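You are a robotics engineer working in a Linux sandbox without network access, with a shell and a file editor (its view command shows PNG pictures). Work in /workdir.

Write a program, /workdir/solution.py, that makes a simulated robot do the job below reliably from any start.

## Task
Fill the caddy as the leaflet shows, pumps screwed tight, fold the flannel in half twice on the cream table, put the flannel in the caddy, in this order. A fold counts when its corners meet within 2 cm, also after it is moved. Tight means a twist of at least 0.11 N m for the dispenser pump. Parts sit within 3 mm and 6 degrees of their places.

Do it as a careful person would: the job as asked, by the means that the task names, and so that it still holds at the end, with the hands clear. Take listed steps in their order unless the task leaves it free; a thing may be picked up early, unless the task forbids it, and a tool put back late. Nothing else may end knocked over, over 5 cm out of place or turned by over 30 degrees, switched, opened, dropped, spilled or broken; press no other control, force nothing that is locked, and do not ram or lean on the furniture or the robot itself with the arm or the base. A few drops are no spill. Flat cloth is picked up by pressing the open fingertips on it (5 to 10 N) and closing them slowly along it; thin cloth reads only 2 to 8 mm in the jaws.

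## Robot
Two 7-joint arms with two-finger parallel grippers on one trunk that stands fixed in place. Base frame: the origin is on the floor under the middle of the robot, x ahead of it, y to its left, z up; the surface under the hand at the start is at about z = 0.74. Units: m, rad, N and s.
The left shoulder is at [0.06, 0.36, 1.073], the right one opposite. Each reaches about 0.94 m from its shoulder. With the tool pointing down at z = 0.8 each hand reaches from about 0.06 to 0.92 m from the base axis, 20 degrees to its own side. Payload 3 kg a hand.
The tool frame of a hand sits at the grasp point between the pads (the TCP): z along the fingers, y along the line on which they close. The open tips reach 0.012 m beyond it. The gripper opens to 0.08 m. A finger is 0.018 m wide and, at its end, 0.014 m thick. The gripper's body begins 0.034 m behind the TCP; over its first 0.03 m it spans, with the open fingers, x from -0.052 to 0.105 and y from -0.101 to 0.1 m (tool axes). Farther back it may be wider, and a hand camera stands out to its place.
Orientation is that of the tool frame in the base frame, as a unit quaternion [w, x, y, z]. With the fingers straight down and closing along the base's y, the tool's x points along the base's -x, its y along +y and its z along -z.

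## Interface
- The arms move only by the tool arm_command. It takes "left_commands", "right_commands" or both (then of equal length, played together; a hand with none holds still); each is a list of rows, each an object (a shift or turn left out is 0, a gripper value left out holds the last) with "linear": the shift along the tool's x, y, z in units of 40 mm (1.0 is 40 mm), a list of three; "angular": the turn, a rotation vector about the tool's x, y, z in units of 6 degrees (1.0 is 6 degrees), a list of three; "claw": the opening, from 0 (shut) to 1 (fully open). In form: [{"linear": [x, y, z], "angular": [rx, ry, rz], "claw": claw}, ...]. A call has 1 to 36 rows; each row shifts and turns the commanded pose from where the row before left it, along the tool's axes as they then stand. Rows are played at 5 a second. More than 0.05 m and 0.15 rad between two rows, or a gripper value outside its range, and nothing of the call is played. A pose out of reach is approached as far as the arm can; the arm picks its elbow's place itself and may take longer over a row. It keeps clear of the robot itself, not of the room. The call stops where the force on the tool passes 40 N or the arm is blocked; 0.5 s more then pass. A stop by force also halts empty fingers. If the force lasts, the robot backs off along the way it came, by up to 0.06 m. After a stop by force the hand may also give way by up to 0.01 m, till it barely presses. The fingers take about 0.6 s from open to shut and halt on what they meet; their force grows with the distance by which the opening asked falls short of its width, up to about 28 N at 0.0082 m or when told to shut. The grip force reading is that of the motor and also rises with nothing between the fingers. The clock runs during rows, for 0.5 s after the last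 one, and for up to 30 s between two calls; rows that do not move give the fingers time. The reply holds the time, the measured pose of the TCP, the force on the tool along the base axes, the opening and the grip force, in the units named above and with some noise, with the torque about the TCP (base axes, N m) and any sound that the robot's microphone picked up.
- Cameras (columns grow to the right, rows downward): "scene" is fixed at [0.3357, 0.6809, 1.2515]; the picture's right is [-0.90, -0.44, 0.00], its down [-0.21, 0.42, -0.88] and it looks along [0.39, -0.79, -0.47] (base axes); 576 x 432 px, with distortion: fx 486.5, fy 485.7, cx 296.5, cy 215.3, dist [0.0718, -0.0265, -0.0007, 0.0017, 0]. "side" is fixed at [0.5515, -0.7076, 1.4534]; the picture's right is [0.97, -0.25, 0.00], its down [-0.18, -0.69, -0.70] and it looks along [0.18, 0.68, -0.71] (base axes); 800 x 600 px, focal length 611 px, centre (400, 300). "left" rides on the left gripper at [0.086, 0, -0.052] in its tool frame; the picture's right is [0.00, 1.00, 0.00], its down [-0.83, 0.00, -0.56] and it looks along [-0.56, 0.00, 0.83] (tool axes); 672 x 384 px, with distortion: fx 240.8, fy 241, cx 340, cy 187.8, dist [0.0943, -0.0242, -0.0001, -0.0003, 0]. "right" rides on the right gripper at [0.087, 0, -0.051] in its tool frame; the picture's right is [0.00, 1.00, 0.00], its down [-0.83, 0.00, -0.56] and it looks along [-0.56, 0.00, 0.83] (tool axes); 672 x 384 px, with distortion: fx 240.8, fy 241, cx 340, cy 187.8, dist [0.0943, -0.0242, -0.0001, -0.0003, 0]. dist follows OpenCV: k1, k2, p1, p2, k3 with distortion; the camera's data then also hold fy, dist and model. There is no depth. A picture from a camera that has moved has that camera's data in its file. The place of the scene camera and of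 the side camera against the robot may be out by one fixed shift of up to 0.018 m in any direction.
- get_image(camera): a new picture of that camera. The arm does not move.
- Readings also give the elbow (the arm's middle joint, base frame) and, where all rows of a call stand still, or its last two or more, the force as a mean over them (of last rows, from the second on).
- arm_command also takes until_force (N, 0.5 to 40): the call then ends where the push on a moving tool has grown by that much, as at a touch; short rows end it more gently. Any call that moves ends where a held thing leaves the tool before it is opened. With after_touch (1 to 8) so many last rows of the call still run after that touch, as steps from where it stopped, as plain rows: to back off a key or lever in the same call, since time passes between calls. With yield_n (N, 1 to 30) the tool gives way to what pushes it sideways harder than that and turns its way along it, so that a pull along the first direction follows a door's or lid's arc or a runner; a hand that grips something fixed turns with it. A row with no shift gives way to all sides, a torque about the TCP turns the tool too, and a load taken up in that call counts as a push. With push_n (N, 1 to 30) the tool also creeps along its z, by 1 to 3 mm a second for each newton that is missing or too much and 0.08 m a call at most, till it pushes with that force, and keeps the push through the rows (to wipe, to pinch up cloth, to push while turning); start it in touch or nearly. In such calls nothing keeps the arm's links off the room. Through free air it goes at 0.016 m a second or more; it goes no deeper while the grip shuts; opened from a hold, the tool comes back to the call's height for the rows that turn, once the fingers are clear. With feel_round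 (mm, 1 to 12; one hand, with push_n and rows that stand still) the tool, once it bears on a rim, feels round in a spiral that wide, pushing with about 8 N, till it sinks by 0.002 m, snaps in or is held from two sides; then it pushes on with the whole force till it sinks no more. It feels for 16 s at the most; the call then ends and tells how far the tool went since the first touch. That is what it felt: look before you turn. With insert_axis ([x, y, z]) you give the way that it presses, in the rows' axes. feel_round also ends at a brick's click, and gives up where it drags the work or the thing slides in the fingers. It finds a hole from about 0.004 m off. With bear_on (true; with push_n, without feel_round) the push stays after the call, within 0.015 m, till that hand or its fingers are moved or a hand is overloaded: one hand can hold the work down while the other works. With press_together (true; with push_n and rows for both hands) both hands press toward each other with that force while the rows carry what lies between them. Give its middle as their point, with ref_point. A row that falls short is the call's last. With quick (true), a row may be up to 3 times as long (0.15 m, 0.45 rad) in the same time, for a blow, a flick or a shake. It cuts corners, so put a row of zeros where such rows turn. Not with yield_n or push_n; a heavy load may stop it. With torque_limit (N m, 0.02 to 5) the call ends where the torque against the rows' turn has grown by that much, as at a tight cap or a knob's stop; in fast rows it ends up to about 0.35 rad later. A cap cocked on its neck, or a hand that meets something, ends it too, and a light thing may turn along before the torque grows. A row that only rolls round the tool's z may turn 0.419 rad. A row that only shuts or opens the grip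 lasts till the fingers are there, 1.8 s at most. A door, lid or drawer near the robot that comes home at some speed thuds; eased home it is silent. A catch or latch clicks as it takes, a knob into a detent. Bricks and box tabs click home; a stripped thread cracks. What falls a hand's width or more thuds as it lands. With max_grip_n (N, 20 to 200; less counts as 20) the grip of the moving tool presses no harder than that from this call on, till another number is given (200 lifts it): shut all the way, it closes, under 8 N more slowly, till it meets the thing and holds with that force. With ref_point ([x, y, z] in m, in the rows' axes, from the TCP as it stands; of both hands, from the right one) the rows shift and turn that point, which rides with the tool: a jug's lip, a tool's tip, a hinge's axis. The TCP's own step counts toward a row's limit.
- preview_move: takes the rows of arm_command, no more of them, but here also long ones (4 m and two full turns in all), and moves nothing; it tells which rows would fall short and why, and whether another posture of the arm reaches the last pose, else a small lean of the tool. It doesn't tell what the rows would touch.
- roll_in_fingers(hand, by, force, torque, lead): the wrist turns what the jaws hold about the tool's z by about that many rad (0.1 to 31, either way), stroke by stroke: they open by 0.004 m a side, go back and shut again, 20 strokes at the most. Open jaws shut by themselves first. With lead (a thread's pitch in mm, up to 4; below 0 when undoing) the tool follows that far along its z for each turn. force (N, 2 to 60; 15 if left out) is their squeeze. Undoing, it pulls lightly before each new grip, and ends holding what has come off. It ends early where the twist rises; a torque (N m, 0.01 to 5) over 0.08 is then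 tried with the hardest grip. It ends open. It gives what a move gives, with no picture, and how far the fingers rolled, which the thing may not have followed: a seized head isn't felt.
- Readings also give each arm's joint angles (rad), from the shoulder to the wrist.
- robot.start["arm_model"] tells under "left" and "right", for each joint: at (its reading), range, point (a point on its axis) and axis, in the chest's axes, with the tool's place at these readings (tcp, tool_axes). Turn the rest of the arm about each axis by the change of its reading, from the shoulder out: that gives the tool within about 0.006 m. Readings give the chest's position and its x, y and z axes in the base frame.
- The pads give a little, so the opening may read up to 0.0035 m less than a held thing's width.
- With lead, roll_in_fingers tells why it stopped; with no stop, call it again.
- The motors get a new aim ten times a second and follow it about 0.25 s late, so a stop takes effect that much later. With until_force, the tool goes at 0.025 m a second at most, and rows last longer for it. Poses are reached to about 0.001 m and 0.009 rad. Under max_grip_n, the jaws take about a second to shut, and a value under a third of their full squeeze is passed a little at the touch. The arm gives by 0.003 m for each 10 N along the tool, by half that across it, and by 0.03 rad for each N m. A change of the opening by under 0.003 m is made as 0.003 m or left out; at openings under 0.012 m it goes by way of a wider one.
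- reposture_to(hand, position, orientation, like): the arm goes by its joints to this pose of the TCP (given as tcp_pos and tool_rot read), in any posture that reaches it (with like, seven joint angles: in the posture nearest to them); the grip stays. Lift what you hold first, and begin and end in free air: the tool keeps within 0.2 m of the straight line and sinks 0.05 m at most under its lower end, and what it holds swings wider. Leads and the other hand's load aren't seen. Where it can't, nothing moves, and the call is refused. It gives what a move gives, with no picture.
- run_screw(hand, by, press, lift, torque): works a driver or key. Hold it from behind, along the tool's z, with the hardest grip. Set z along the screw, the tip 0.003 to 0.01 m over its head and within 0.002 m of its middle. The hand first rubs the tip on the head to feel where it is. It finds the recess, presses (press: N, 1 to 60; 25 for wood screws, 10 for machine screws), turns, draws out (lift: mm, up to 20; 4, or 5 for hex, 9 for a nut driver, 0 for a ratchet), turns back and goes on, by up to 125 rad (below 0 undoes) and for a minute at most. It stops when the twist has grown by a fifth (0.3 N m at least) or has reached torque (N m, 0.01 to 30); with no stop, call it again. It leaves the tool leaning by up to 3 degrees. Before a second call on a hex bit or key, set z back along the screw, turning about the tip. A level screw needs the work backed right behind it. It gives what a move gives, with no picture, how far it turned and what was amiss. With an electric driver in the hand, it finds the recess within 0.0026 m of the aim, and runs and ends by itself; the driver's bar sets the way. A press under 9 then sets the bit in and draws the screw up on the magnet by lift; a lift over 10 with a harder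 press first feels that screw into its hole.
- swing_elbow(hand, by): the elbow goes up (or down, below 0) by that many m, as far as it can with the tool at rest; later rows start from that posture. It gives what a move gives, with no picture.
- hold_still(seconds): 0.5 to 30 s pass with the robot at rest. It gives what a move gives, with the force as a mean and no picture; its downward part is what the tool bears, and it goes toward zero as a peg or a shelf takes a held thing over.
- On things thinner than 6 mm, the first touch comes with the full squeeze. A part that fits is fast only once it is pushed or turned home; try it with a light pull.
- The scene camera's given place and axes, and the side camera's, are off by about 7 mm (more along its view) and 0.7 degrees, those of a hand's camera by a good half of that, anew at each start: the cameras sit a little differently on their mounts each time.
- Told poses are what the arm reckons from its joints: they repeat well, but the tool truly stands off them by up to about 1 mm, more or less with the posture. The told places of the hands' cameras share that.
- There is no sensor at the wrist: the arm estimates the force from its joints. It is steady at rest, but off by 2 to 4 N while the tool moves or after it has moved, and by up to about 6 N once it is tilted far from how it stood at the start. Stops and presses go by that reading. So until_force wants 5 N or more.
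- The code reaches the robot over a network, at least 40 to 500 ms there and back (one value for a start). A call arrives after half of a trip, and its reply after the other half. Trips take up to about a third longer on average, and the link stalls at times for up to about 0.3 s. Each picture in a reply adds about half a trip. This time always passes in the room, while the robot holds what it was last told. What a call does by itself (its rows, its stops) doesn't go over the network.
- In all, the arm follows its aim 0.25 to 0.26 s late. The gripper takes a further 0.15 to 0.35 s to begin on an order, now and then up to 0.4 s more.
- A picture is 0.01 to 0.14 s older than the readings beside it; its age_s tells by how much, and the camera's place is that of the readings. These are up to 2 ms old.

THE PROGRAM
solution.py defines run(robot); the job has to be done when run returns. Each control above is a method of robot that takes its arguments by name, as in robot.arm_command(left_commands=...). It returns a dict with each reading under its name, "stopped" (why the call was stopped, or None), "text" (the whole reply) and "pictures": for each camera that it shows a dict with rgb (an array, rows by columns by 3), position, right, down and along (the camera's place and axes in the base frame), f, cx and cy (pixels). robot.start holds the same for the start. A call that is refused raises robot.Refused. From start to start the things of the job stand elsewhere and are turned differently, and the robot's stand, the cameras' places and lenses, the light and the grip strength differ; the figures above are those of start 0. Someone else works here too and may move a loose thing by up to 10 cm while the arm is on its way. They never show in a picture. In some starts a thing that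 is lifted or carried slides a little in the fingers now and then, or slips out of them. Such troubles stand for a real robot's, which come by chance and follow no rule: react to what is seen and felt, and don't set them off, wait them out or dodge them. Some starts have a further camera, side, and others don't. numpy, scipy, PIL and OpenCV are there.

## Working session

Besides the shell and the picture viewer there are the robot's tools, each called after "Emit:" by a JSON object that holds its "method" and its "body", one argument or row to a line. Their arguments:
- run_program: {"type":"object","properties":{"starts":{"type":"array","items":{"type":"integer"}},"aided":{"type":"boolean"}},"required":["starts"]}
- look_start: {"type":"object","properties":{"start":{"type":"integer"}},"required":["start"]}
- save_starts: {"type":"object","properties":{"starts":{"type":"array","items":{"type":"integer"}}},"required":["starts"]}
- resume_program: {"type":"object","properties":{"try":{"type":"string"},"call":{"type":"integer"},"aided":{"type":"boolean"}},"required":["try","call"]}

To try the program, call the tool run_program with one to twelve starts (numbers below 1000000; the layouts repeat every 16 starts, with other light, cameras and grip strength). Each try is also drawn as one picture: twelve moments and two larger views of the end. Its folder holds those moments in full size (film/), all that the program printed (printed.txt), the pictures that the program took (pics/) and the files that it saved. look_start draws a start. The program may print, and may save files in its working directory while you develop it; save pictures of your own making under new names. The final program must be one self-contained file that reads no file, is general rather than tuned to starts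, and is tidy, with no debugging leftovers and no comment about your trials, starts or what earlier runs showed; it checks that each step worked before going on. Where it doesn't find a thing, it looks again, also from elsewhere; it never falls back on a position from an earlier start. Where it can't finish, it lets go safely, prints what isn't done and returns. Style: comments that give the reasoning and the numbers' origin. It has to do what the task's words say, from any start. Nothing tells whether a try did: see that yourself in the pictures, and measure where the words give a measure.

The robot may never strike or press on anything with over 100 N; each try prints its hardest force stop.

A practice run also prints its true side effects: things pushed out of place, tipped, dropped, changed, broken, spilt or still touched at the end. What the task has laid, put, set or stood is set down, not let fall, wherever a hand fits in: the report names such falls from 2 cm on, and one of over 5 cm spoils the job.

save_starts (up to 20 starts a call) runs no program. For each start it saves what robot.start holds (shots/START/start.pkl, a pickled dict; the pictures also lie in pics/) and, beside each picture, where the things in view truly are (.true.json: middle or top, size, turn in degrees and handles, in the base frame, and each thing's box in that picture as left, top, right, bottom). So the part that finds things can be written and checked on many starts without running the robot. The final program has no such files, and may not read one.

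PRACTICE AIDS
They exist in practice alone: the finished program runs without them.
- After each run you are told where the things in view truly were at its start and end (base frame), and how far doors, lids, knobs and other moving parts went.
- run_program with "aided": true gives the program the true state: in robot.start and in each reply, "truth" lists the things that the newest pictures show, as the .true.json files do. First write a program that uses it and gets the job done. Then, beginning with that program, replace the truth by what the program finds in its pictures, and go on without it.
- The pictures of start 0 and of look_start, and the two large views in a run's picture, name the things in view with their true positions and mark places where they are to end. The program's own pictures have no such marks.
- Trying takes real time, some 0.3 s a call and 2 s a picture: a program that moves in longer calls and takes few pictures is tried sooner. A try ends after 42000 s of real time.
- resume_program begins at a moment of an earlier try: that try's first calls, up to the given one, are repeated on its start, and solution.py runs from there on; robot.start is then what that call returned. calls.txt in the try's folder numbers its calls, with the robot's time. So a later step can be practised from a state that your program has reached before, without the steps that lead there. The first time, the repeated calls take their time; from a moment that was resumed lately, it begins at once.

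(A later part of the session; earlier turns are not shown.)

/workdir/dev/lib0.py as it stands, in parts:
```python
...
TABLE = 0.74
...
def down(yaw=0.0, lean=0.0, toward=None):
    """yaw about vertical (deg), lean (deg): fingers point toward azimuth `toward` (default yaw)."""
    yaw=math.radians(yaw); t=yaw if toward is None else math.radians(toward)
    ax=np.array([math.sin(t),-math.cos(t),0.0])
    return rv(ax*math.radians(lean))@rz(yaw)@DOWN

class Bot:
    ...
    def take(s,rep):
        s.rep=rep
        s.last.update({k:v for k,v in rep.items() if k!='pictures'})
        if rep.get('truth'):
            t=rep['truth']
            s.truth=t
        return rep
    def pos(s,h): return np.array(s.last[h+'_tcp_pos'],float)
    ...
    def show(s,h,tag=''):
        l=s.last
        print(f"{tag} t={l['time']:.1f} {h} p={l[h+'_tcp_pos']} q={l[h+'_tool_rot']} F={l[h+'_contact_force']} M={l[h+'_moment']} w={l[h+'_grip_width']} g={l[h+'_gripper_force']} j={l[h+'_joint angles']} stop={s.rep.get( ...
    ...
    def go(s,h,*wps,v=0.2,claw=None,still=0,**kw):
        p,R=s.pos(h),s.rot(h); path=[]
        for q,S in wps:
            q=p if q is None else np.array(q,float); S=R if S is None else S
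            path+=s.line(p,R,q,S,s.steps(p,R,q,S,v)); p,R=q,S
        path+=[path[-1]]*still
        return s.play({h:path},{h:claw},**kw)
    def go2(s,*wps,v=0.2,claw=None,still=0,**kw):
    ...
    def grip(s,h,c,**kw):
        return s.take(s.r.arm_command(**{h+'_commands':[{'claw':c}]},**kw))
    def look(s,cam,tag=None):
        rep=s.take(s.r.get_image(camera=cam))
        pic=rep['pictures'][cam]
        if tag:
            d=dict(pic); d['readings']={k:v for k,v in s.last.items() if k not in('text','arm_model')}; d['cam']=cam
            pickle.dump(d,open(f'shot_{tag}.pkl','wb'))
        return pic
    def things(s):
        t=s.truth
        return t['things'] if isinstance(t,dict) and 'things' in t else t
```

```bash
cd /workdir; ls -R runs | head -60; head -c 3500 runs/002_start0/printed.txt; cat runs/002_start0/calls.txt | cut -c1-200
```

```text
runs:
002_start0

runs/002_start0:
calls.txt
film
film.png
pics
printed.txt
shot_v0.pkl
shot_v1.pkl
shot_v2.pkl
shot_v3.pkl
shot_v4.pkl
shot_v5.pkl
shot_v6.pkl
shot_v7.pkl
solution.py

runs/002_start0/film:
00_0s.png
01_0s.png
02_6s.png
03_6s.png
04_6s.png
05_6s.png
06_14s.png
07_14s.png
08_14s.png
09_14s.png
10_17s.png
11_17s.png

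runs/002_start0/pics:
000_left.json
000_left.png
000_right.json
000_right.png
000_scene.json
000_scene.png
000_side.json
000_side.png
003_right.json
003_right.png
005_right.json
005_right.png
008_right.json
008_right.png
010_right.json
010_right.png
012_right.json
012_right.png
014_right.json
014_right.png
017_right.json
017_right.png
019_right.json
019_right.png
dict_keys(['stopped', 'text', 'time', 'left_tcp_pos', 'left_tool_rot', 'left_contact_force', 'left_moment', 'left_grip_width', 'left_gripper_force', 'left_joint angles', 'left_elbow', 'right_tcp_pos', 'right_tool_rot', 'right_contact_force', 'right_moment', 'right_grip_width', 'right_gripper_force', 'right_joint angles', 'right_elbow', 'chest position', 'chest axes', 'truth', 'pictures', 'arm_model'])
[{'name': 'caddy', 'centre': [0.823, -0.261, 0.755], 'size': [0.26, 0.196, 0.03], 'yaw': -95.0, 'tilt': 0, 'foot_top_z': [0.74, 0.77]}, {'name': 'hand wash bottle', 'centre': [0.597, -0.214, 0.789], 'size': [0.046, 0.046, 0.098], 'yaw': -89.0, 'tilt': 0, 'foot_top_z': [0.74, 0.838]}, {'name': 'hand lotion bottle', 'centre': [0.65, -0.313, 0.789], 'size': [0.046, 0.046, 0.098], 'yaw': -86.0, 'tilt': 0, 'foot_top_z': [0.74, 0.838]}, {'name': 'soap bar', 'centre': [0.634, -0.119, 0.771], 'size': [0.046, 0.024, 0.062], 'yaw': -3.0, 'tilt': 0, 'foot_top_z': [0.74, 0.802]}, {'name': 'dispenser pump', 'centre': [0.641, -0.386, 0.805], 'size': [0.032, 0.046, 0.105], 'yaw': -90.0, 'tilt': 0, 'foot_top_z': [0.753, 0.858]}, {'name': 'dispenser pump', 'centre': [0.641, -0.446, 0.805], 'size': [0.032, 0.046, 0.105], 'yaw': -90.0, 'tilt': 0, 'foot_top_z': [0.753, 0.858]}, {'name': 'flannel', 'centre': [0.765, 0.273, 0.761], 'corners': [[0.864, 0.297, 0.744], [0.692, 0.39, 0.743], [0.717, 0.223, 0.758], [0.808, 0.173, 0.743]], 'top_z':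 0.798, 'own_corners': [[0.864, 0.297, 0.744], [0.808, 0.173, 0.743], [0.818, 0.22, 0.769], [0.692, 0.39, 0.743]], 'lies_open': 0.31}, {'name': 'cream table', 'top': [0.915, -0.02, 0.74], 'size': [1.28, 0.7], 'yaw': -90.0}, {'name': 'caddy', 'top': [0.82, -0.292, 0.746], 'size': [0.186, 0.184], 'yaw': -95.0}, {'name': 'pump holder', 'centre': [0.648, -0.416, 0.777], 'size': [0.11, 0.06, 0.075], 'yaw': -90.0, 'tilt': 0, 'foot_top_z': [0.74, 0.815]}]
dict_keys(['stopped', 'text', 'time', 'left_tcp_pos', 'left_tool_rot', 'left_contact_force', 'left_moment', 'left_grip_width', 'left_gripper_force', 'left_joint angles', 'left_elbow', 'right_tcp_pos', 'right_tool_rot', 'right_contact_force', 'right_moment', 'right_grip_width', 'right_gripper_force', 'right_joint angles', 'right_elbow', "right joints allow a turn about the tool's z of", 'chest position', 'chest axes', 'truth', 'pictures'])
time: 1.0
left_tcp_pos: [0.6728, 0.184, 1.02]
left_tool_rot: [0.001, 0.0, 1.0, 0.0]
left_contact_force: [0.4, -1.0, -1.3]
left_moment: [0.0, 0.02, 0.01]
left_grip_width: 0.08
left_gripper_force: 0.0
left_joint angles: [0.199, 0.316, 0.089, 1.78, -0.033, 1.045, 0.3]
left_elbow: [0.2311, 0.3179, 1.3479]
right_tcp_pos: [0.6004, -0.2992, 0.9998]
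right_tool_rot: [-0.002, -0.001, 1.0, -0.001]
right_contact_force: [-1.7, -0.5, 0.3]
right_moment: [0.08, -0.19, 0.01]
right_grip_width: 0.08
right_gripper_force: 0.0
right_joint angles: [0.026, 0.072, 0.087, 2.173, -0.009, 0.901, 0.117]
right_elbow: [0.165, -0.3501, 1.3819]
right joints allow a turn about the tool's z of: [1.92, -3.665]
chest position: [-0.0, -0.0002, 1.073]
chest axes: [[1.0, 0.0, 0.0002], [0.0, 1.0, 0.0001], [-0.0002, -0.0001, 1.0]]
[] 2.9092087745666504
 t=1.0 right p=[0.6004, -0.2992, 0.9998] q=[-0.002, -0.001, 1.0, -0.001] F=[-1.7, -0.5, 0.3] M=[0.08, -0.19, 0.01] w=0.08 g=0.0 j=[0.026, 0.072, 0.087, 2.173, -0.009, 0.901, 0.117] stop=None
0 t=3.2 right p=[0.8, -0.1711, 0.9011] q=[0.176, 0.003, 0.984, -0.001] F=[-0.3, 0.1, 0.5] M=[0.0, -0.05, 0.07] w=0.08 g=0.0 j=[0.232, 0.712, 0.028, 11 1.0 s arm_command
2 3.2 s arm_command
3 3.3 s get_image
4 4.5 s arm_command
5 4.6 s get_image
6 6.3 s arm_command
7 6.4 s get_image
8 7.7 s arm_command
9 7.8 s get_image
10 9.5 s arm_command
11 9.6 s get_image
12 10.9 s arm_command
13 11.0 s get_image
14 14.0 s arm_command
15 14.1 s get_image
16 17.2 s arm_command
17 17.3 s get_image
```

View /workdir/runs/002_start0/film.png

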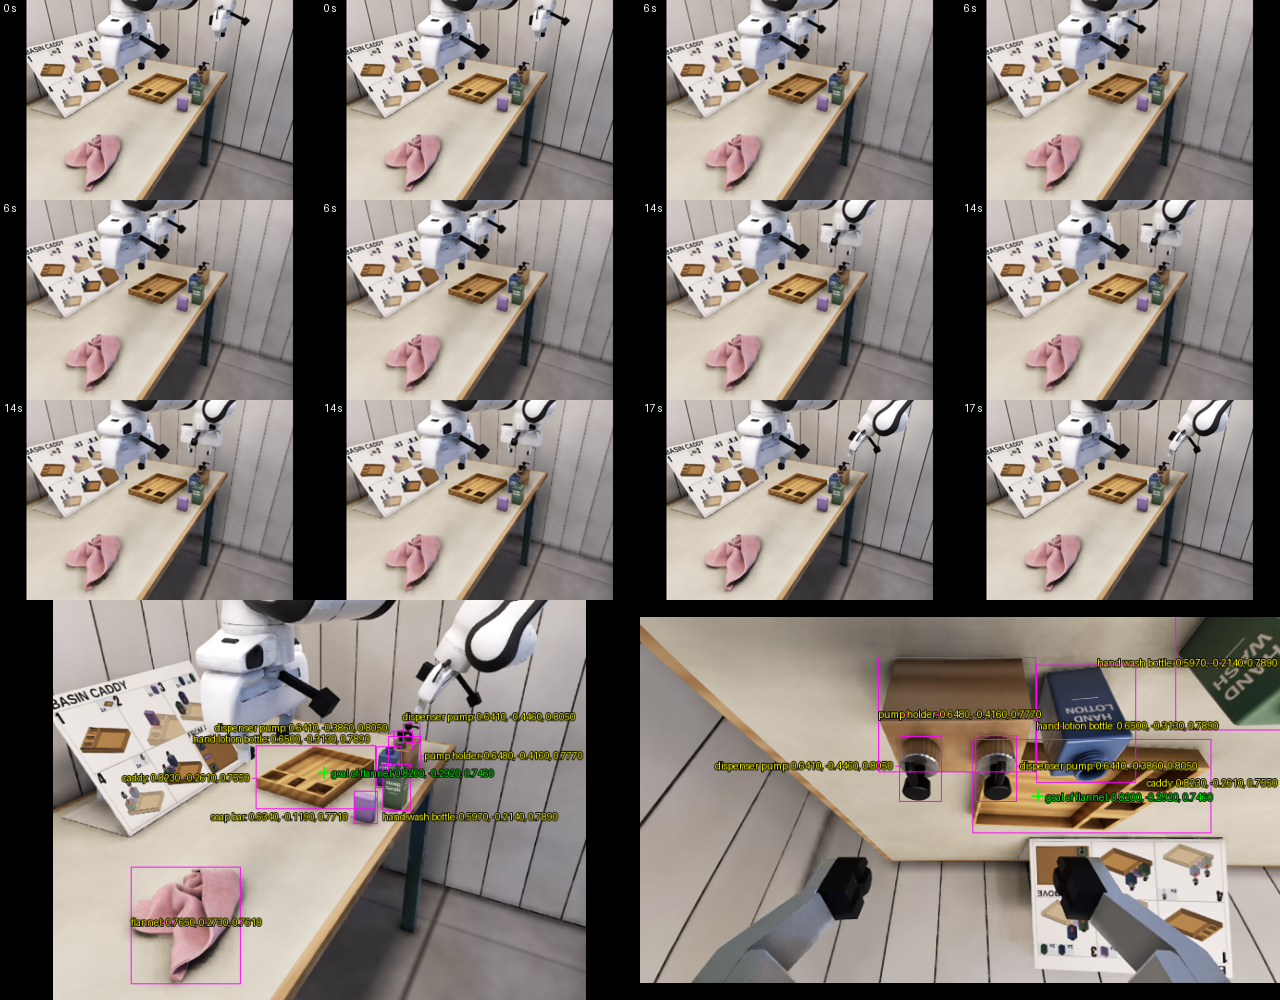

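```bash
cd /workdir; cat > dev/mont.py <<'EOF'
import sys,cv2,numpy as np,pickle
def load(f):
    if f.endswith('.pkl'): return pickle.load(open(f,'rb'))['rgb'][:,:,::-1].copy()
    return cv2.imread(f)
def mont(ims,cols,w,labels=None):
    out=[]
    h=max(int(round(i.shape[0]*w/i.shape[1])) for i in ims)
    for k,i in enumerate(ims):
        r=cv2.resize(i,(w,int(round(i.shape[0]*w/i.shape[1]))),interpolation=cv2.INTER_AREA if w<i.shape[1] else cv2.INTER_CUBIC)
        c=np.zeros((h,w,3),np.uint8); c[:r.shape[0]]=r
        if labels: cv2.putText(c,labels[k],(3,14),0,0.5,(0,0,0),3); cv2.putText(c,labels[k],(3,14),0,0.5,(0,255,255),1)
        out.append(c)
    while len(out)%cols: out.append(np.zeros_like(out[0]))
    return np.vstack([np.hstack(out[r:r+cols]) for r in range(0,len(out),cols)])
if __name__=='__main__':
    o,cols,w=sys.argv[1],int(sys.argv[2]),int(sys.argv[3]); fs=sys.argv[4:]
    cv2.imwrite(o,mont([load(f) for f in fs],cols,w,[f.split('/')[-1][:-4] for f in fs]))
EOF
python3 dev/mont.py v/a.png 2 900 runs/002_start0/shot_v{0,2,3,4,5,6}.pkl
```

```text
(no output)
```

View /workdir/v/a.png

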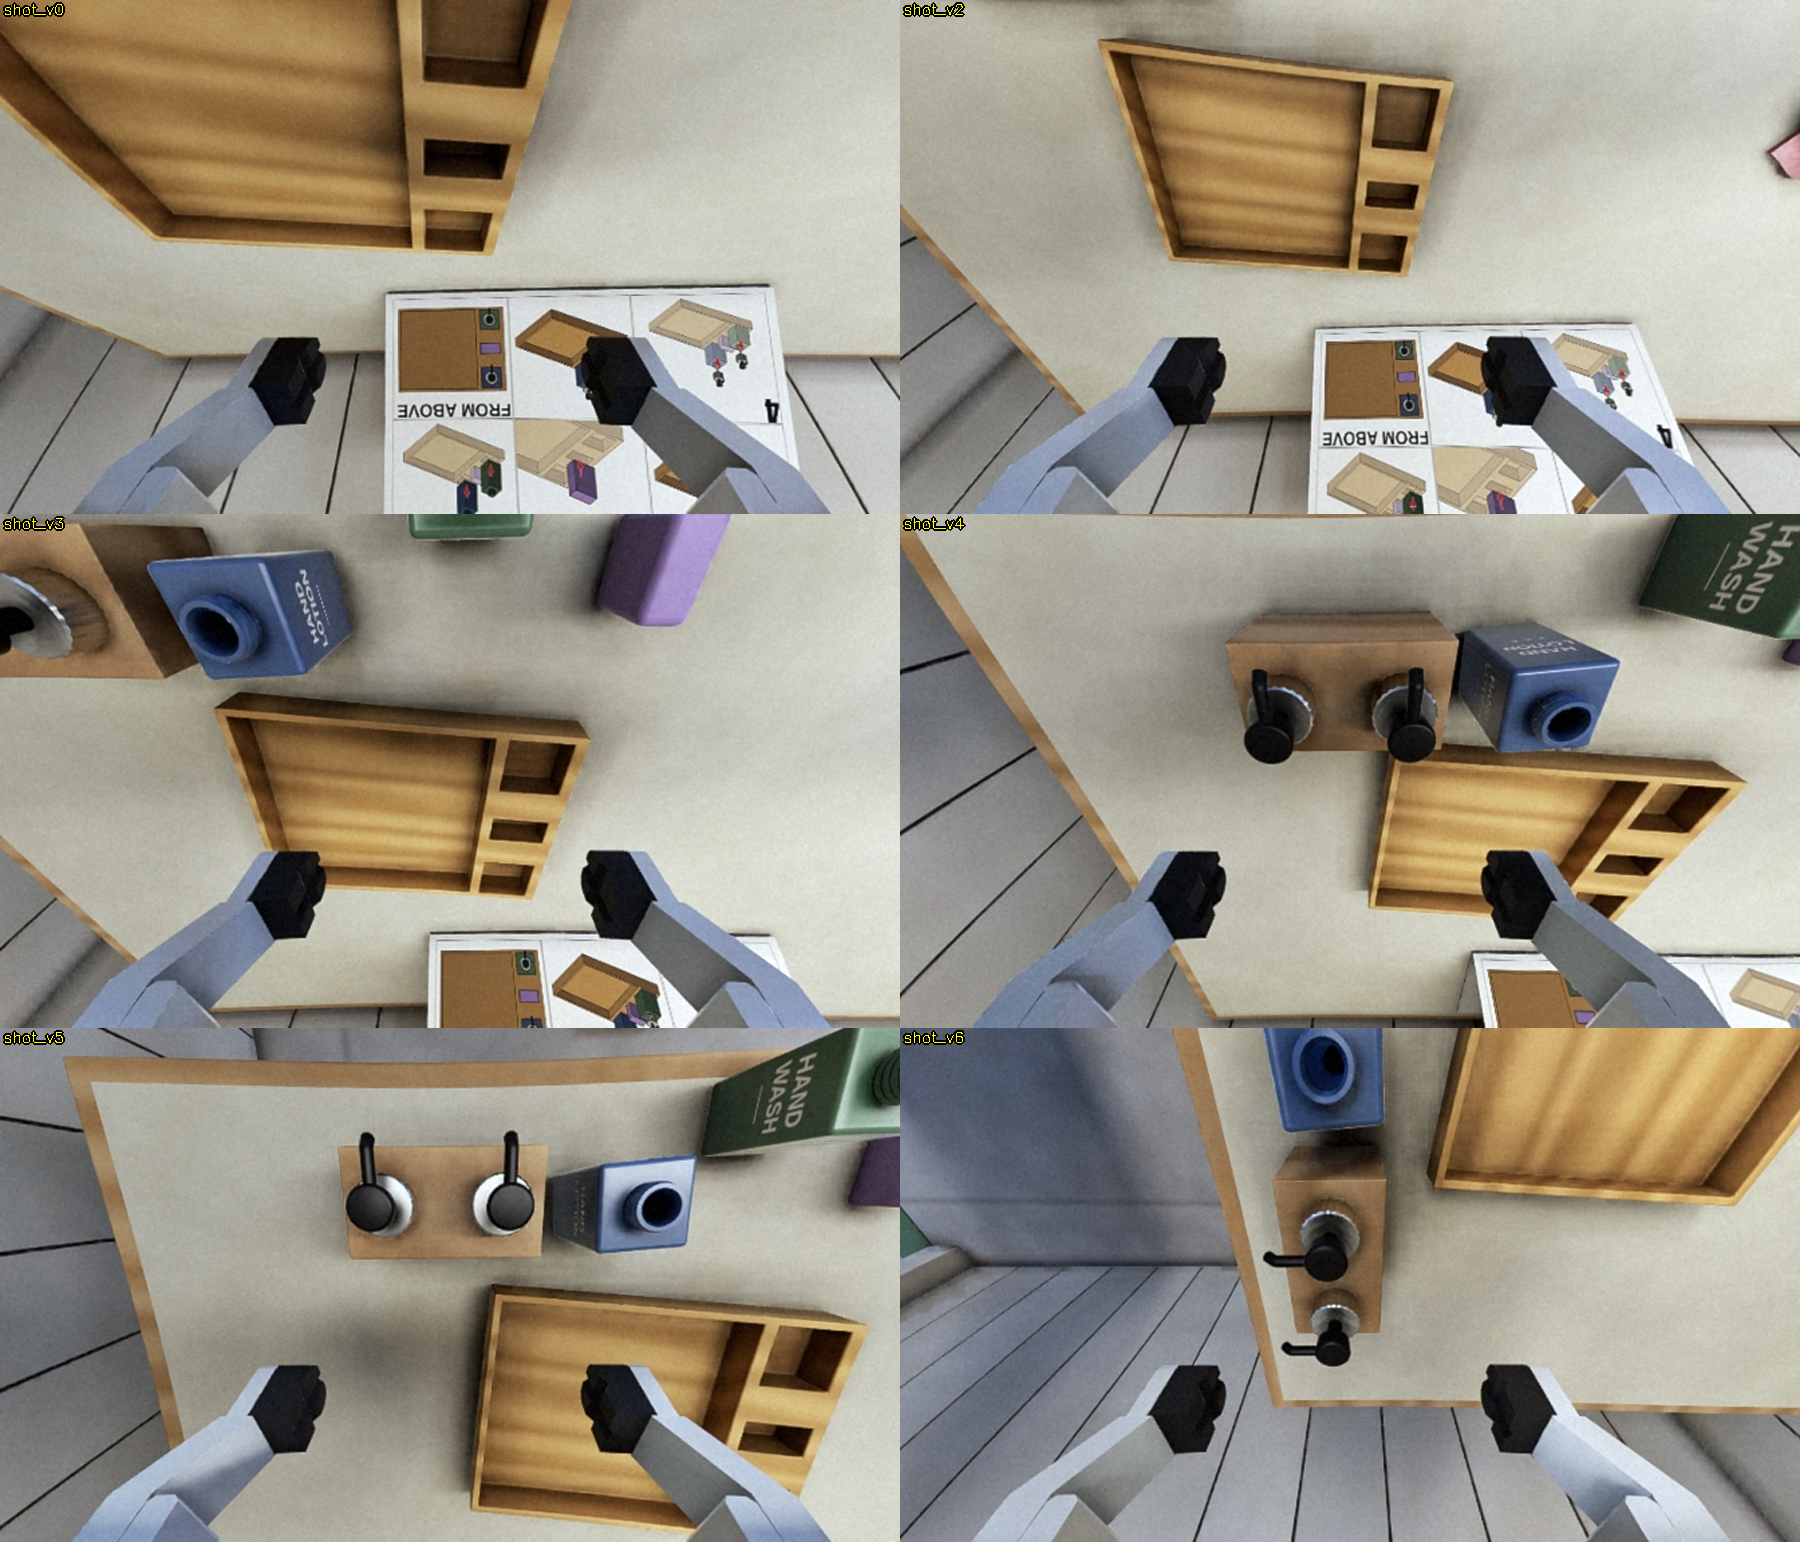

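```bash
cd /workdir/dev && cat >> lib0.py <<'EOF'
    def thing(s,name):
        return [t for t in s.things() if t['name']==name and 'centre' in t]
    def cloth(s,tag=''):
        t=s.thing('flannel')
        if t: print(tag,'cloth',t[0]['own_corners'],'open',t[0]['lies_open'],'top',t[0]['top_z']); return np.array(t[0]['own_corners'])
    def pinch(s,h,xy,R,opening=0.04,push=7,z=TABLE):
        ax=R[:,2]
        p=np.array([xy[0],xy[1],z+0.012])
        s.go(h,(p-ax*0.08,R),(p-ax*0.015,R),claw=opening/0.08)
        s.go(h,(p+ax*0.01,R),v=0.02,until_force=6); s.show(h,'touch')
        n=8
        rows=[{'claw':opening/0.08}]*2+[{'claw':opening/0.08*(1-k/n)} for k in range(1,n+1)]+[{'claw':0}]*2
        s.take(s.r.arm_command(**{h+'_commands':rows},push_n=push)); s.show(h,'pinched')
EOF
cat > e2.py <<'EOF'
def run(robot):
    b=Bot(robot)
    t0=time.time()
    b.go('left',([0.74,0.28,0.93],down(0,-15))); b.look('left','a0'); c=b.cloth()
    b.go('left',([0.76,0.28,0.90],down(-90,-25))); b.look('left','a1')
    print(time.time()-t0)
    b.pinch('left',[0.706,0.373],down(-50))
    print(time.time()-t0)
    b.look('left','a2');b.look('side','a3')
    b.go('left',([0.72,0.33,0.9],None)); b.look('side','a4');b.cloth()
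    b.go2([([0.72,0.25,1.22],down(0)),([0.62,-0.2,1.05],down(90,56))],still=5); b.show('left'); b.show('right')
    print(time.time()-t0)
    b.look('side','a5');b.cloth(); b.look('right','a6');b.look('scene','a7');b.look('left','a8')
    for a in (-60,-120):
        b.go('left',(None,down(a)),still=5); b.look('right',f'b{-a}'); b.cloth()
    print(time.time()-t0)
EOF
cat lib0.py e2.py > ../solution.py
```

```text
(no output)
```

Emit:
{"method": "run_program", "body": {
  "starts": [1],
  "aided": true
}}

```text
start 1: the program ran to its end; ended at 36 s after 20 calls; force stops 0; side effects: basin cloth is still touched; picture: runs/003_start1/film.png
truly, at the start (base frame, m): caddy middle [0.837, -0.288, 0.755], turned -62.0 degrees; hand wash bottle middle [0.614, -0.2, 0.789], turned -79.0 degrees; hand lotion bottle middle [0.643, -0.324, 0.789], turned -70.0 degrees; soap bar middle [0.639, -0.087, 0.771], turned 14.0 degrees; dispenser pump middle [0.629, -0.403, 0.805], turned -101.0 degrees; dispenser pump middle [0.618, -0.462, 0.805], turned -101.0 degrees; flannel middle [0.765, 0.273, 0.761], its own corners [[0.864, 0.297, 0.744], [0.808, 0.173, 0.743], [0.818, 0.22, 0.769], [0.692, 0.39, 0.743]], 31% lying open; cream table top [0.915, -0.02, 0.74], turned -90.0 degrees; caddy top [0.851, -0.316, 0.746], turned -62.0 degrees; pump holder middle [0.631, -0.434, 0.777], turned -101.0 degrees
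truly, at the end (base frame, m): caddy middle [0.837, -0.288, 0.755], turned -62.0 degrees; hand wash bottle middle [0.614, -0.2, 0.789], turned -79.0 degrees; hand lotion bottle middle [0.643, -0.324, 0.789], turned -70.0 degrees; soap bar middle [0.639, -0.087, 0.771], turned 14.0 degrees; dispenser pump middle [0.629, -0.403, 0.805], turned -101.0 degrees; dispenser pump middle [0.618, -0.462, 0.805], turned -101.0 degrees; flannel middle [0.711, 0.229, 1.058], its own corners [[0.759, 0.289, 0.999], [0.666, 0.175, 0.884], [0.678, 0.287, 0.997], [0.738, 0.26, 1.188]], 17% lying open; cream table top [0.915, -0.02, 0.74], turned -90.0 degrees; caddy top [0.851, -0.316, 0.746], turned -62.0 degrees; pump holder middle [0.631, -0.434, 0.777], turned -101.0 degrees
 cloth [[0.864, 0.297, 0.744], [0.808, 0.173, 0.743], [0.818, 0.22, 0.769], [0.692, 0.39, 0.743]] open 0.31 top 0.798
21.949999570846558
STOPPED stopped in row 5 (left hand): the force on the tool changed by as much as was asked; the commanded pose now lies on the row's line, as far along as the tool got
touch t=11.9 left p=[0.7063, 0.3729, 0.7561] q=[0.002, 0.423, 0.906, -0.003] F=[-0.3, 2.4, 1.3] M=[-0.38, 0.03, 0.1] w=0.04 g=0.0 j=[-0.129, 0.782, 0.112, 1.787, -0.133, 0.579, -0.813] stop=stopped in row 5 (left hand): the force on the tool changed by as much as was asked; the commanded pose now lies on the row's line, as far along as the tool got
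pinched t=15.7 left p=[0.707, 0.3722, 0.7555] q=[0.003, 0.422, 0.907, -0.002] F=[-1.4, 1.9, 6.8] M=[-0.41, -0.12, 0.09] w=0.0083 g=15.7 j=[-0.127, 0.784, 0.11, 1.787, -0.133, 0.572, -0.808] stop=None
85.12348747253418
 cloth [[0.86, 0.309, 0.745], [0.808, 0.174, 0.743], [0.785, 0.213, 0.759], [0.702, 0.352, 0.876]] open 0.27 top 0.903
 t=24.2 left p=[0.7202, 0.2493, 1.2191] q=[0.001, 0.001, 1.0, 0.002] F=[-0.5, 1.6, -0.1] M=[-0.21, -0.12, 0.07] w=0.0048 g=28.3 j=[0.105, 0.405, 0.089, 1.134, -0.038, 1.602, 0.182] stop=None
 t=24.2 right p=[0.6191, -0.1999, 1.0502] q=[0.331, -0.624, 0.625, 0.331] F=[1.9, 1.0, 0.3] M=[-0.08, -0.02, 0.29] w=0.0799 g=0.1 j=[0.143, 0.154, -0.119, 2.072, 1.107, 1.213, -2.129] stop=None
175.17795872688293
 cloth [[0.674, 0.272, 0.996], [0.803, 0.237, 0.882], [0.694, 0.202, 0.996], [0.7, 0.262, 1.19]] open 0.17 top 1.225
 cloth [[0.712, 0.305, 0.998], [0.752, 0.168, 0.883], [0.67, 0.24, 0.996], [0.72, 0.271, 1.189]] open 0.17 top 1.225
 cloth [[0.769, 0.28, 0.999], [0.659, 0.184, 0.884], [0.689, 0.287, 0.995], [0.738, 0.26, 1.188]] open 0.17 top 1.225
291.16277599334717
```

```bash
cd /workdir; python3 dev/mont.py v/a.png 3 660 runs/003_start1/shot_{a0,a1,a2,a6,b60,b120,a3,a4,a5}.pkl; cat runs/003_start1/calls.txt
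```

```text
1 2.4 s arm_command
2 2.9 s get_image
3 6.5 s arm_command
4 7.1 s get_image
5 9.9 s arm_command
6 11.9 s arm_command
7 15.7 s arm_command
8 16.2 s get_image
9 16.9 s get_image
10 19.0 s arm_command
11 19.4 s get_image
12 24.2 s arm_command
13 24.8 s get_image
14 25.6 s get_image
15 26.4 s get_image
16 27.1 s get_image
17 30.9 s arm_command
18 31.4 s get_image
19 35.2 s arm_command
20 35.8 s get_image
```

View /workdir/v/a.png

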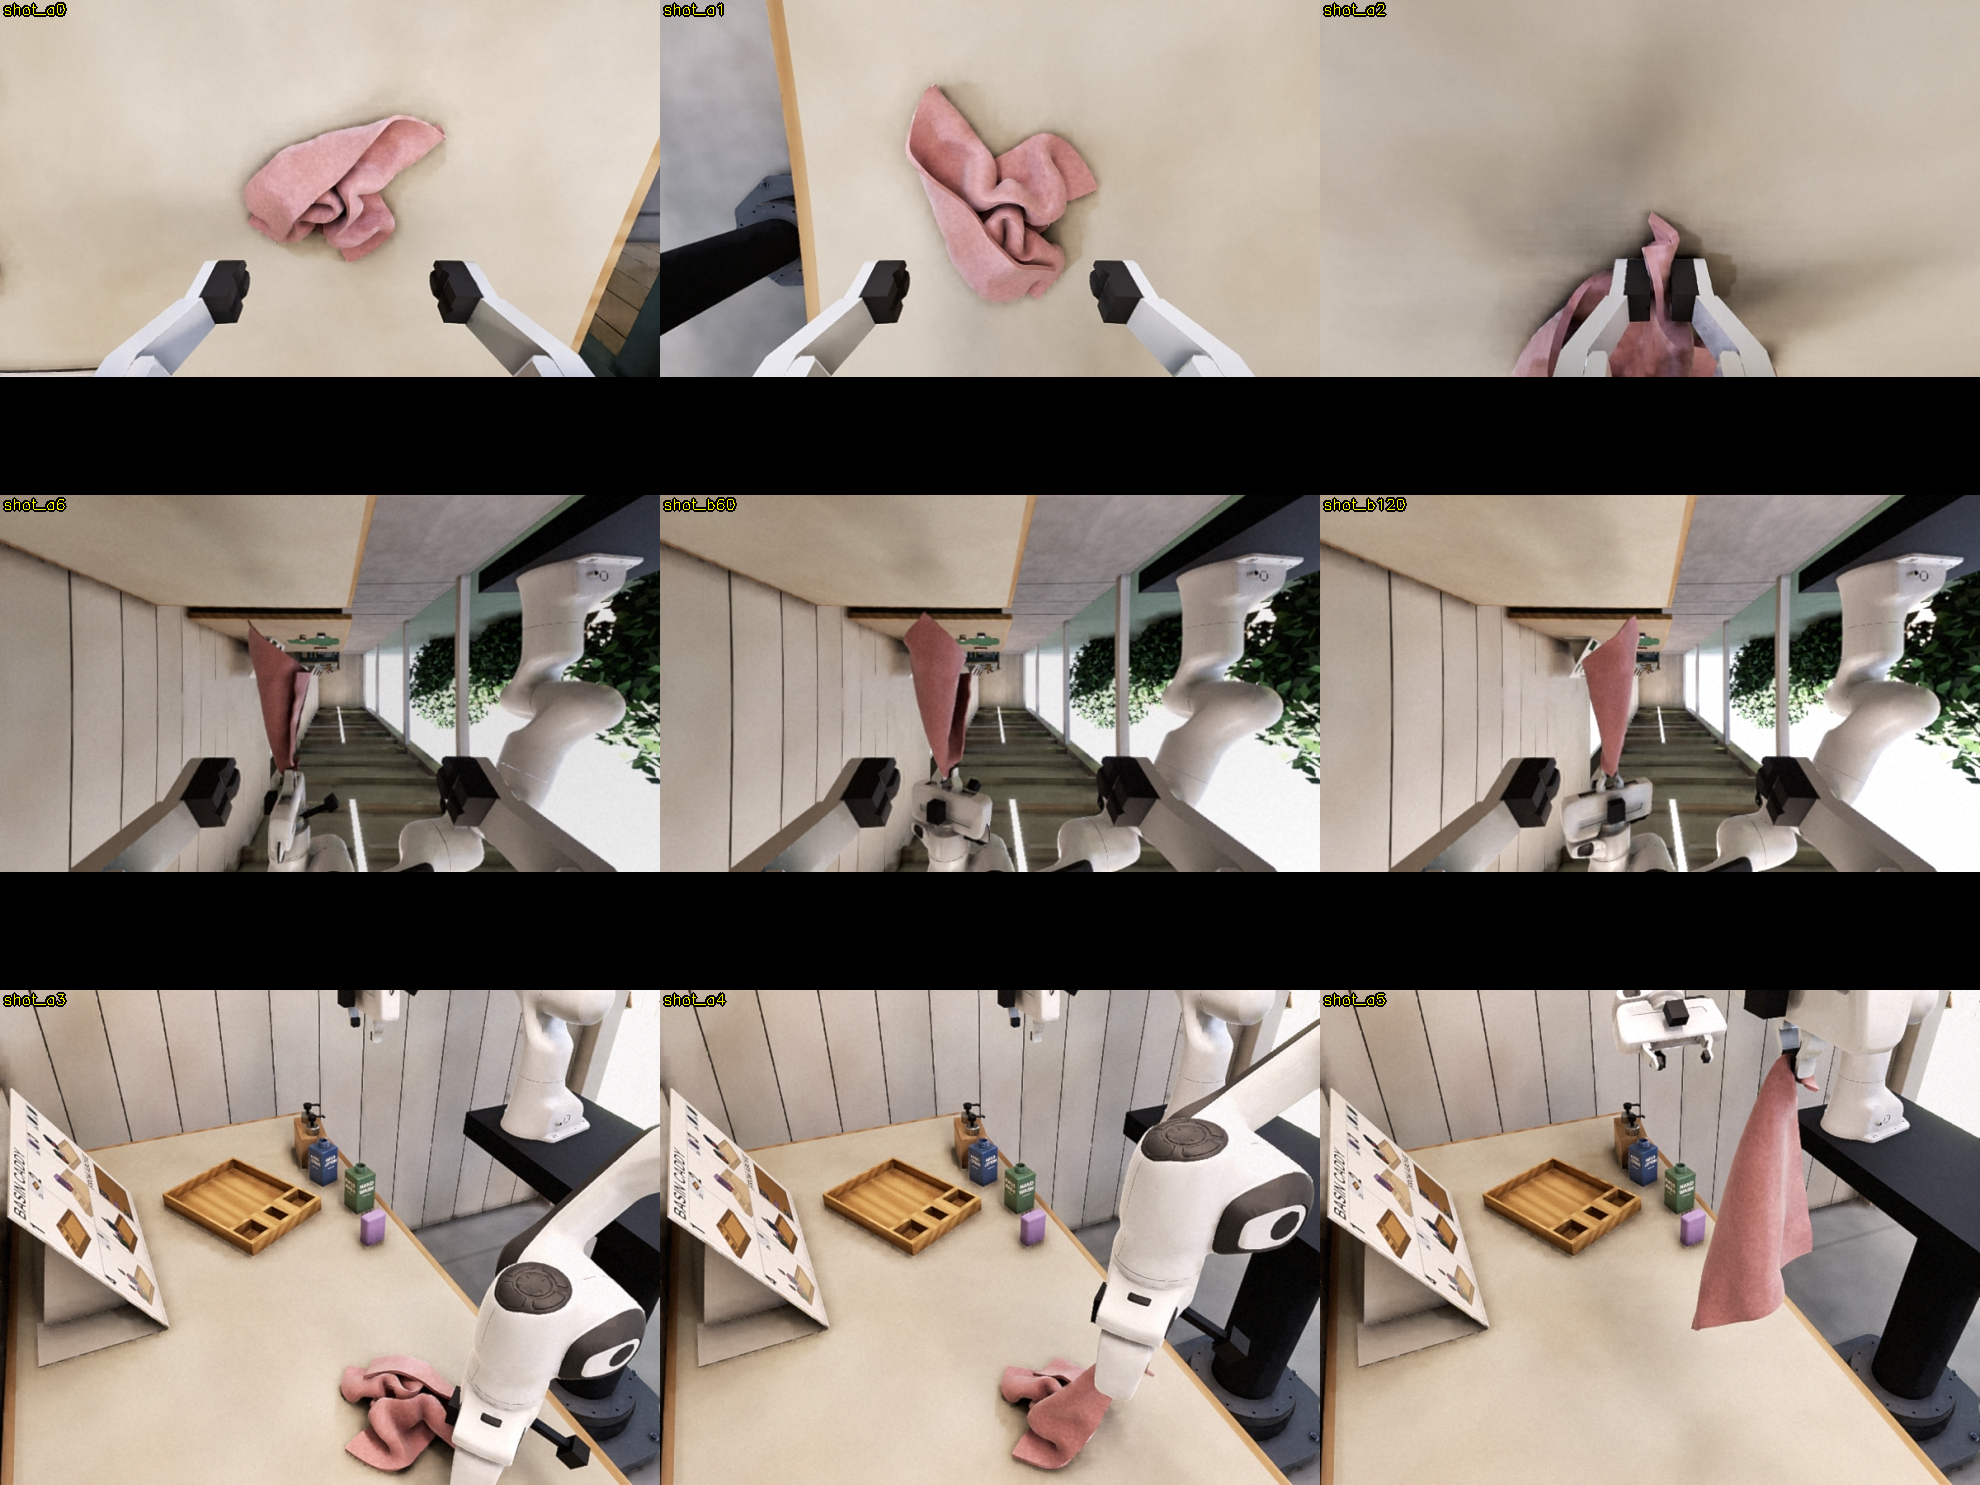

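```bash
cd /workdir; python3 dev/mont.py v/a.png 2 800 runs/003_start1/shot_{a8,a7}.pkl; which gcc g++ cc clang; python3 -c "import numba" ; free -g
```

```text
               total        used        free      shared  buff/cache   available
Mem:               3           0           3           0           0           3
Swap:              0           0           0which: no gcc in (/usr/local/sbin:/usr/local/bin:/usr/sbin:/usr/bin:/sbin:/bin)
which: no g++ in (/usr/local/sbin:/usr/local/bin:/usr/sbin:/usr/bin:/sbin:/bin)
which: no cc in (/usr/local/sbin:/usr/local/bin:/usr/sbin:/usr/bin:/sbin:/bin)
which: no clang in (/usr/local/sbin:/usr/local/bin:/usr/sbin:/usr/bin:/sbin:/bin)
Traceback (most recent call last):
  File "<string>", line 1, in <module>
    import numba
ModuleNotFoundError: No module named 'numba'
```

View /workdir/v/a.png

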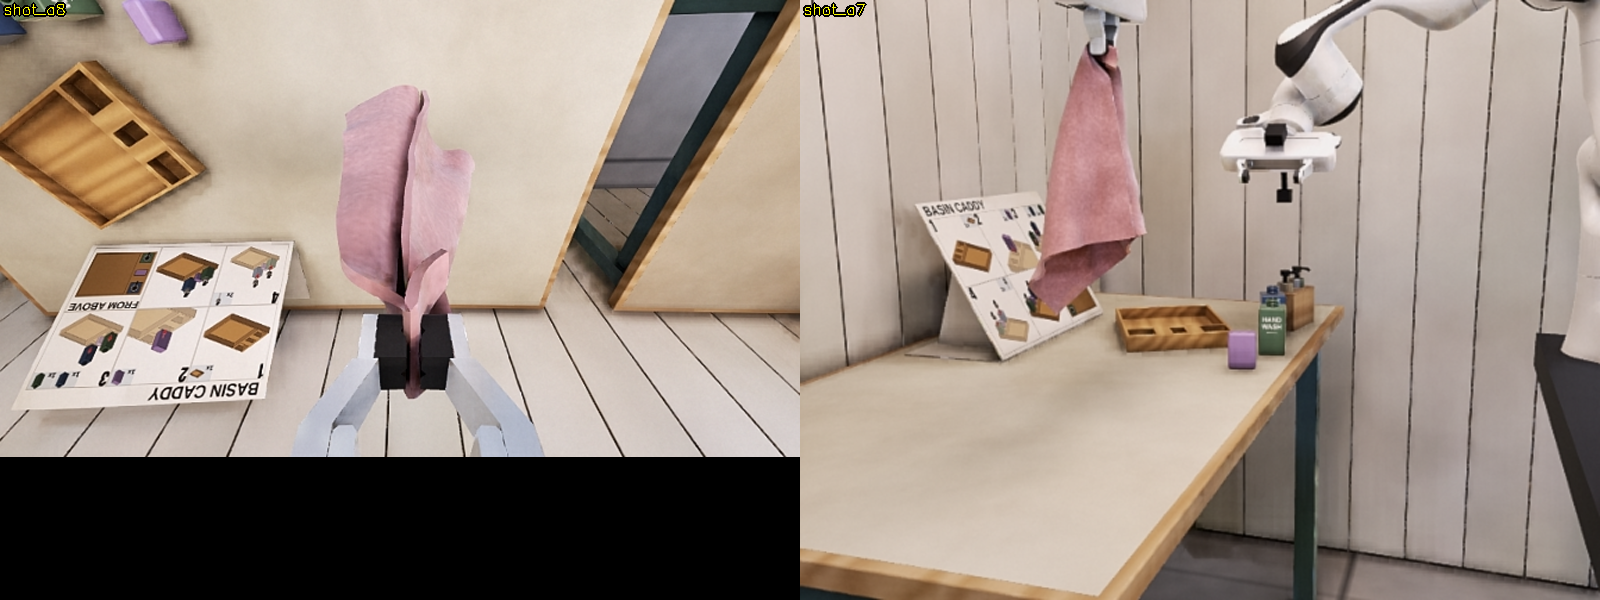

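```bash
cd /workdir/dev && cat > e3.py <<'EOF'
def run(robot):
    b=Bot(robot)
    var={0.673:0,0.5391:1,0.5452:2,0.6507:3}[robot.start['left_tcp_pos'][0]]
    t0=time.time()
    b.pinch('left',[0.706,0.373],down(-50))
    if var==0:   # natural drag, flaps underneath
        b.go('left',([0.72,0.25,1.0],None),([0.72,0.12,1.13],down(-90)),still=4); b.look('left','h'); b.cloth()
        b.go('left',([0.72,0.14,1.05],None),([0.72,0.46,0.775],None),([0.72,0.50,0.765],None),v=0.12)
    elif var==1: # roll-over drag, flaps on top
        b.go('left',([0.72,0.33,1.0],None),([0.72,0.44,1.13],down(-90)),still=4); b.look('left','h'); b.cloth()
        b.go('left',([0.72,0.42,1.05],None),([0.72,0.12,0.785],down(-90,-40)),([0.72,0.08,0.775],None),v=0.12)
    elif var==2: # sideways
        b.go('left',([0.72,0.25,1.0],None),([0.72,0.12,1.13],down(0)),still=4); b.look('left','h'); b.cloth()
        b.go('left',([0.72,0.14,1.05],None),([0.72,0.46,0.775],None),([0.72,0.50,0.765],None),v=0.12)
    else:        # natural drag, fast, steep
        b.go('left',([0.72,0.25,1.0],None),([0.72,0.15,1.13],down(-90)),still=4); b.look('left','h'); b.cloth()
        b.go('left',([0.72,0.17,1.0],None),([0.72,0.26,0.87],None),([0.72,0.44,0.765],None),v=0.24)
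    b.look('left','d'); b.cloth(); b.look('side','s')
    b.grip('left',0.6)
    b.go('left',(b.pos('left')+[0,0,0.1],None),([0.72,0.28,0.97],down(-90,-25)))
    b.look('left','e'); b.cloth()
    print(time.time()-t0,b.last['time'])
EOF
cat lib0.py e3.py > ../solution.py
```

```text
(no output)
```

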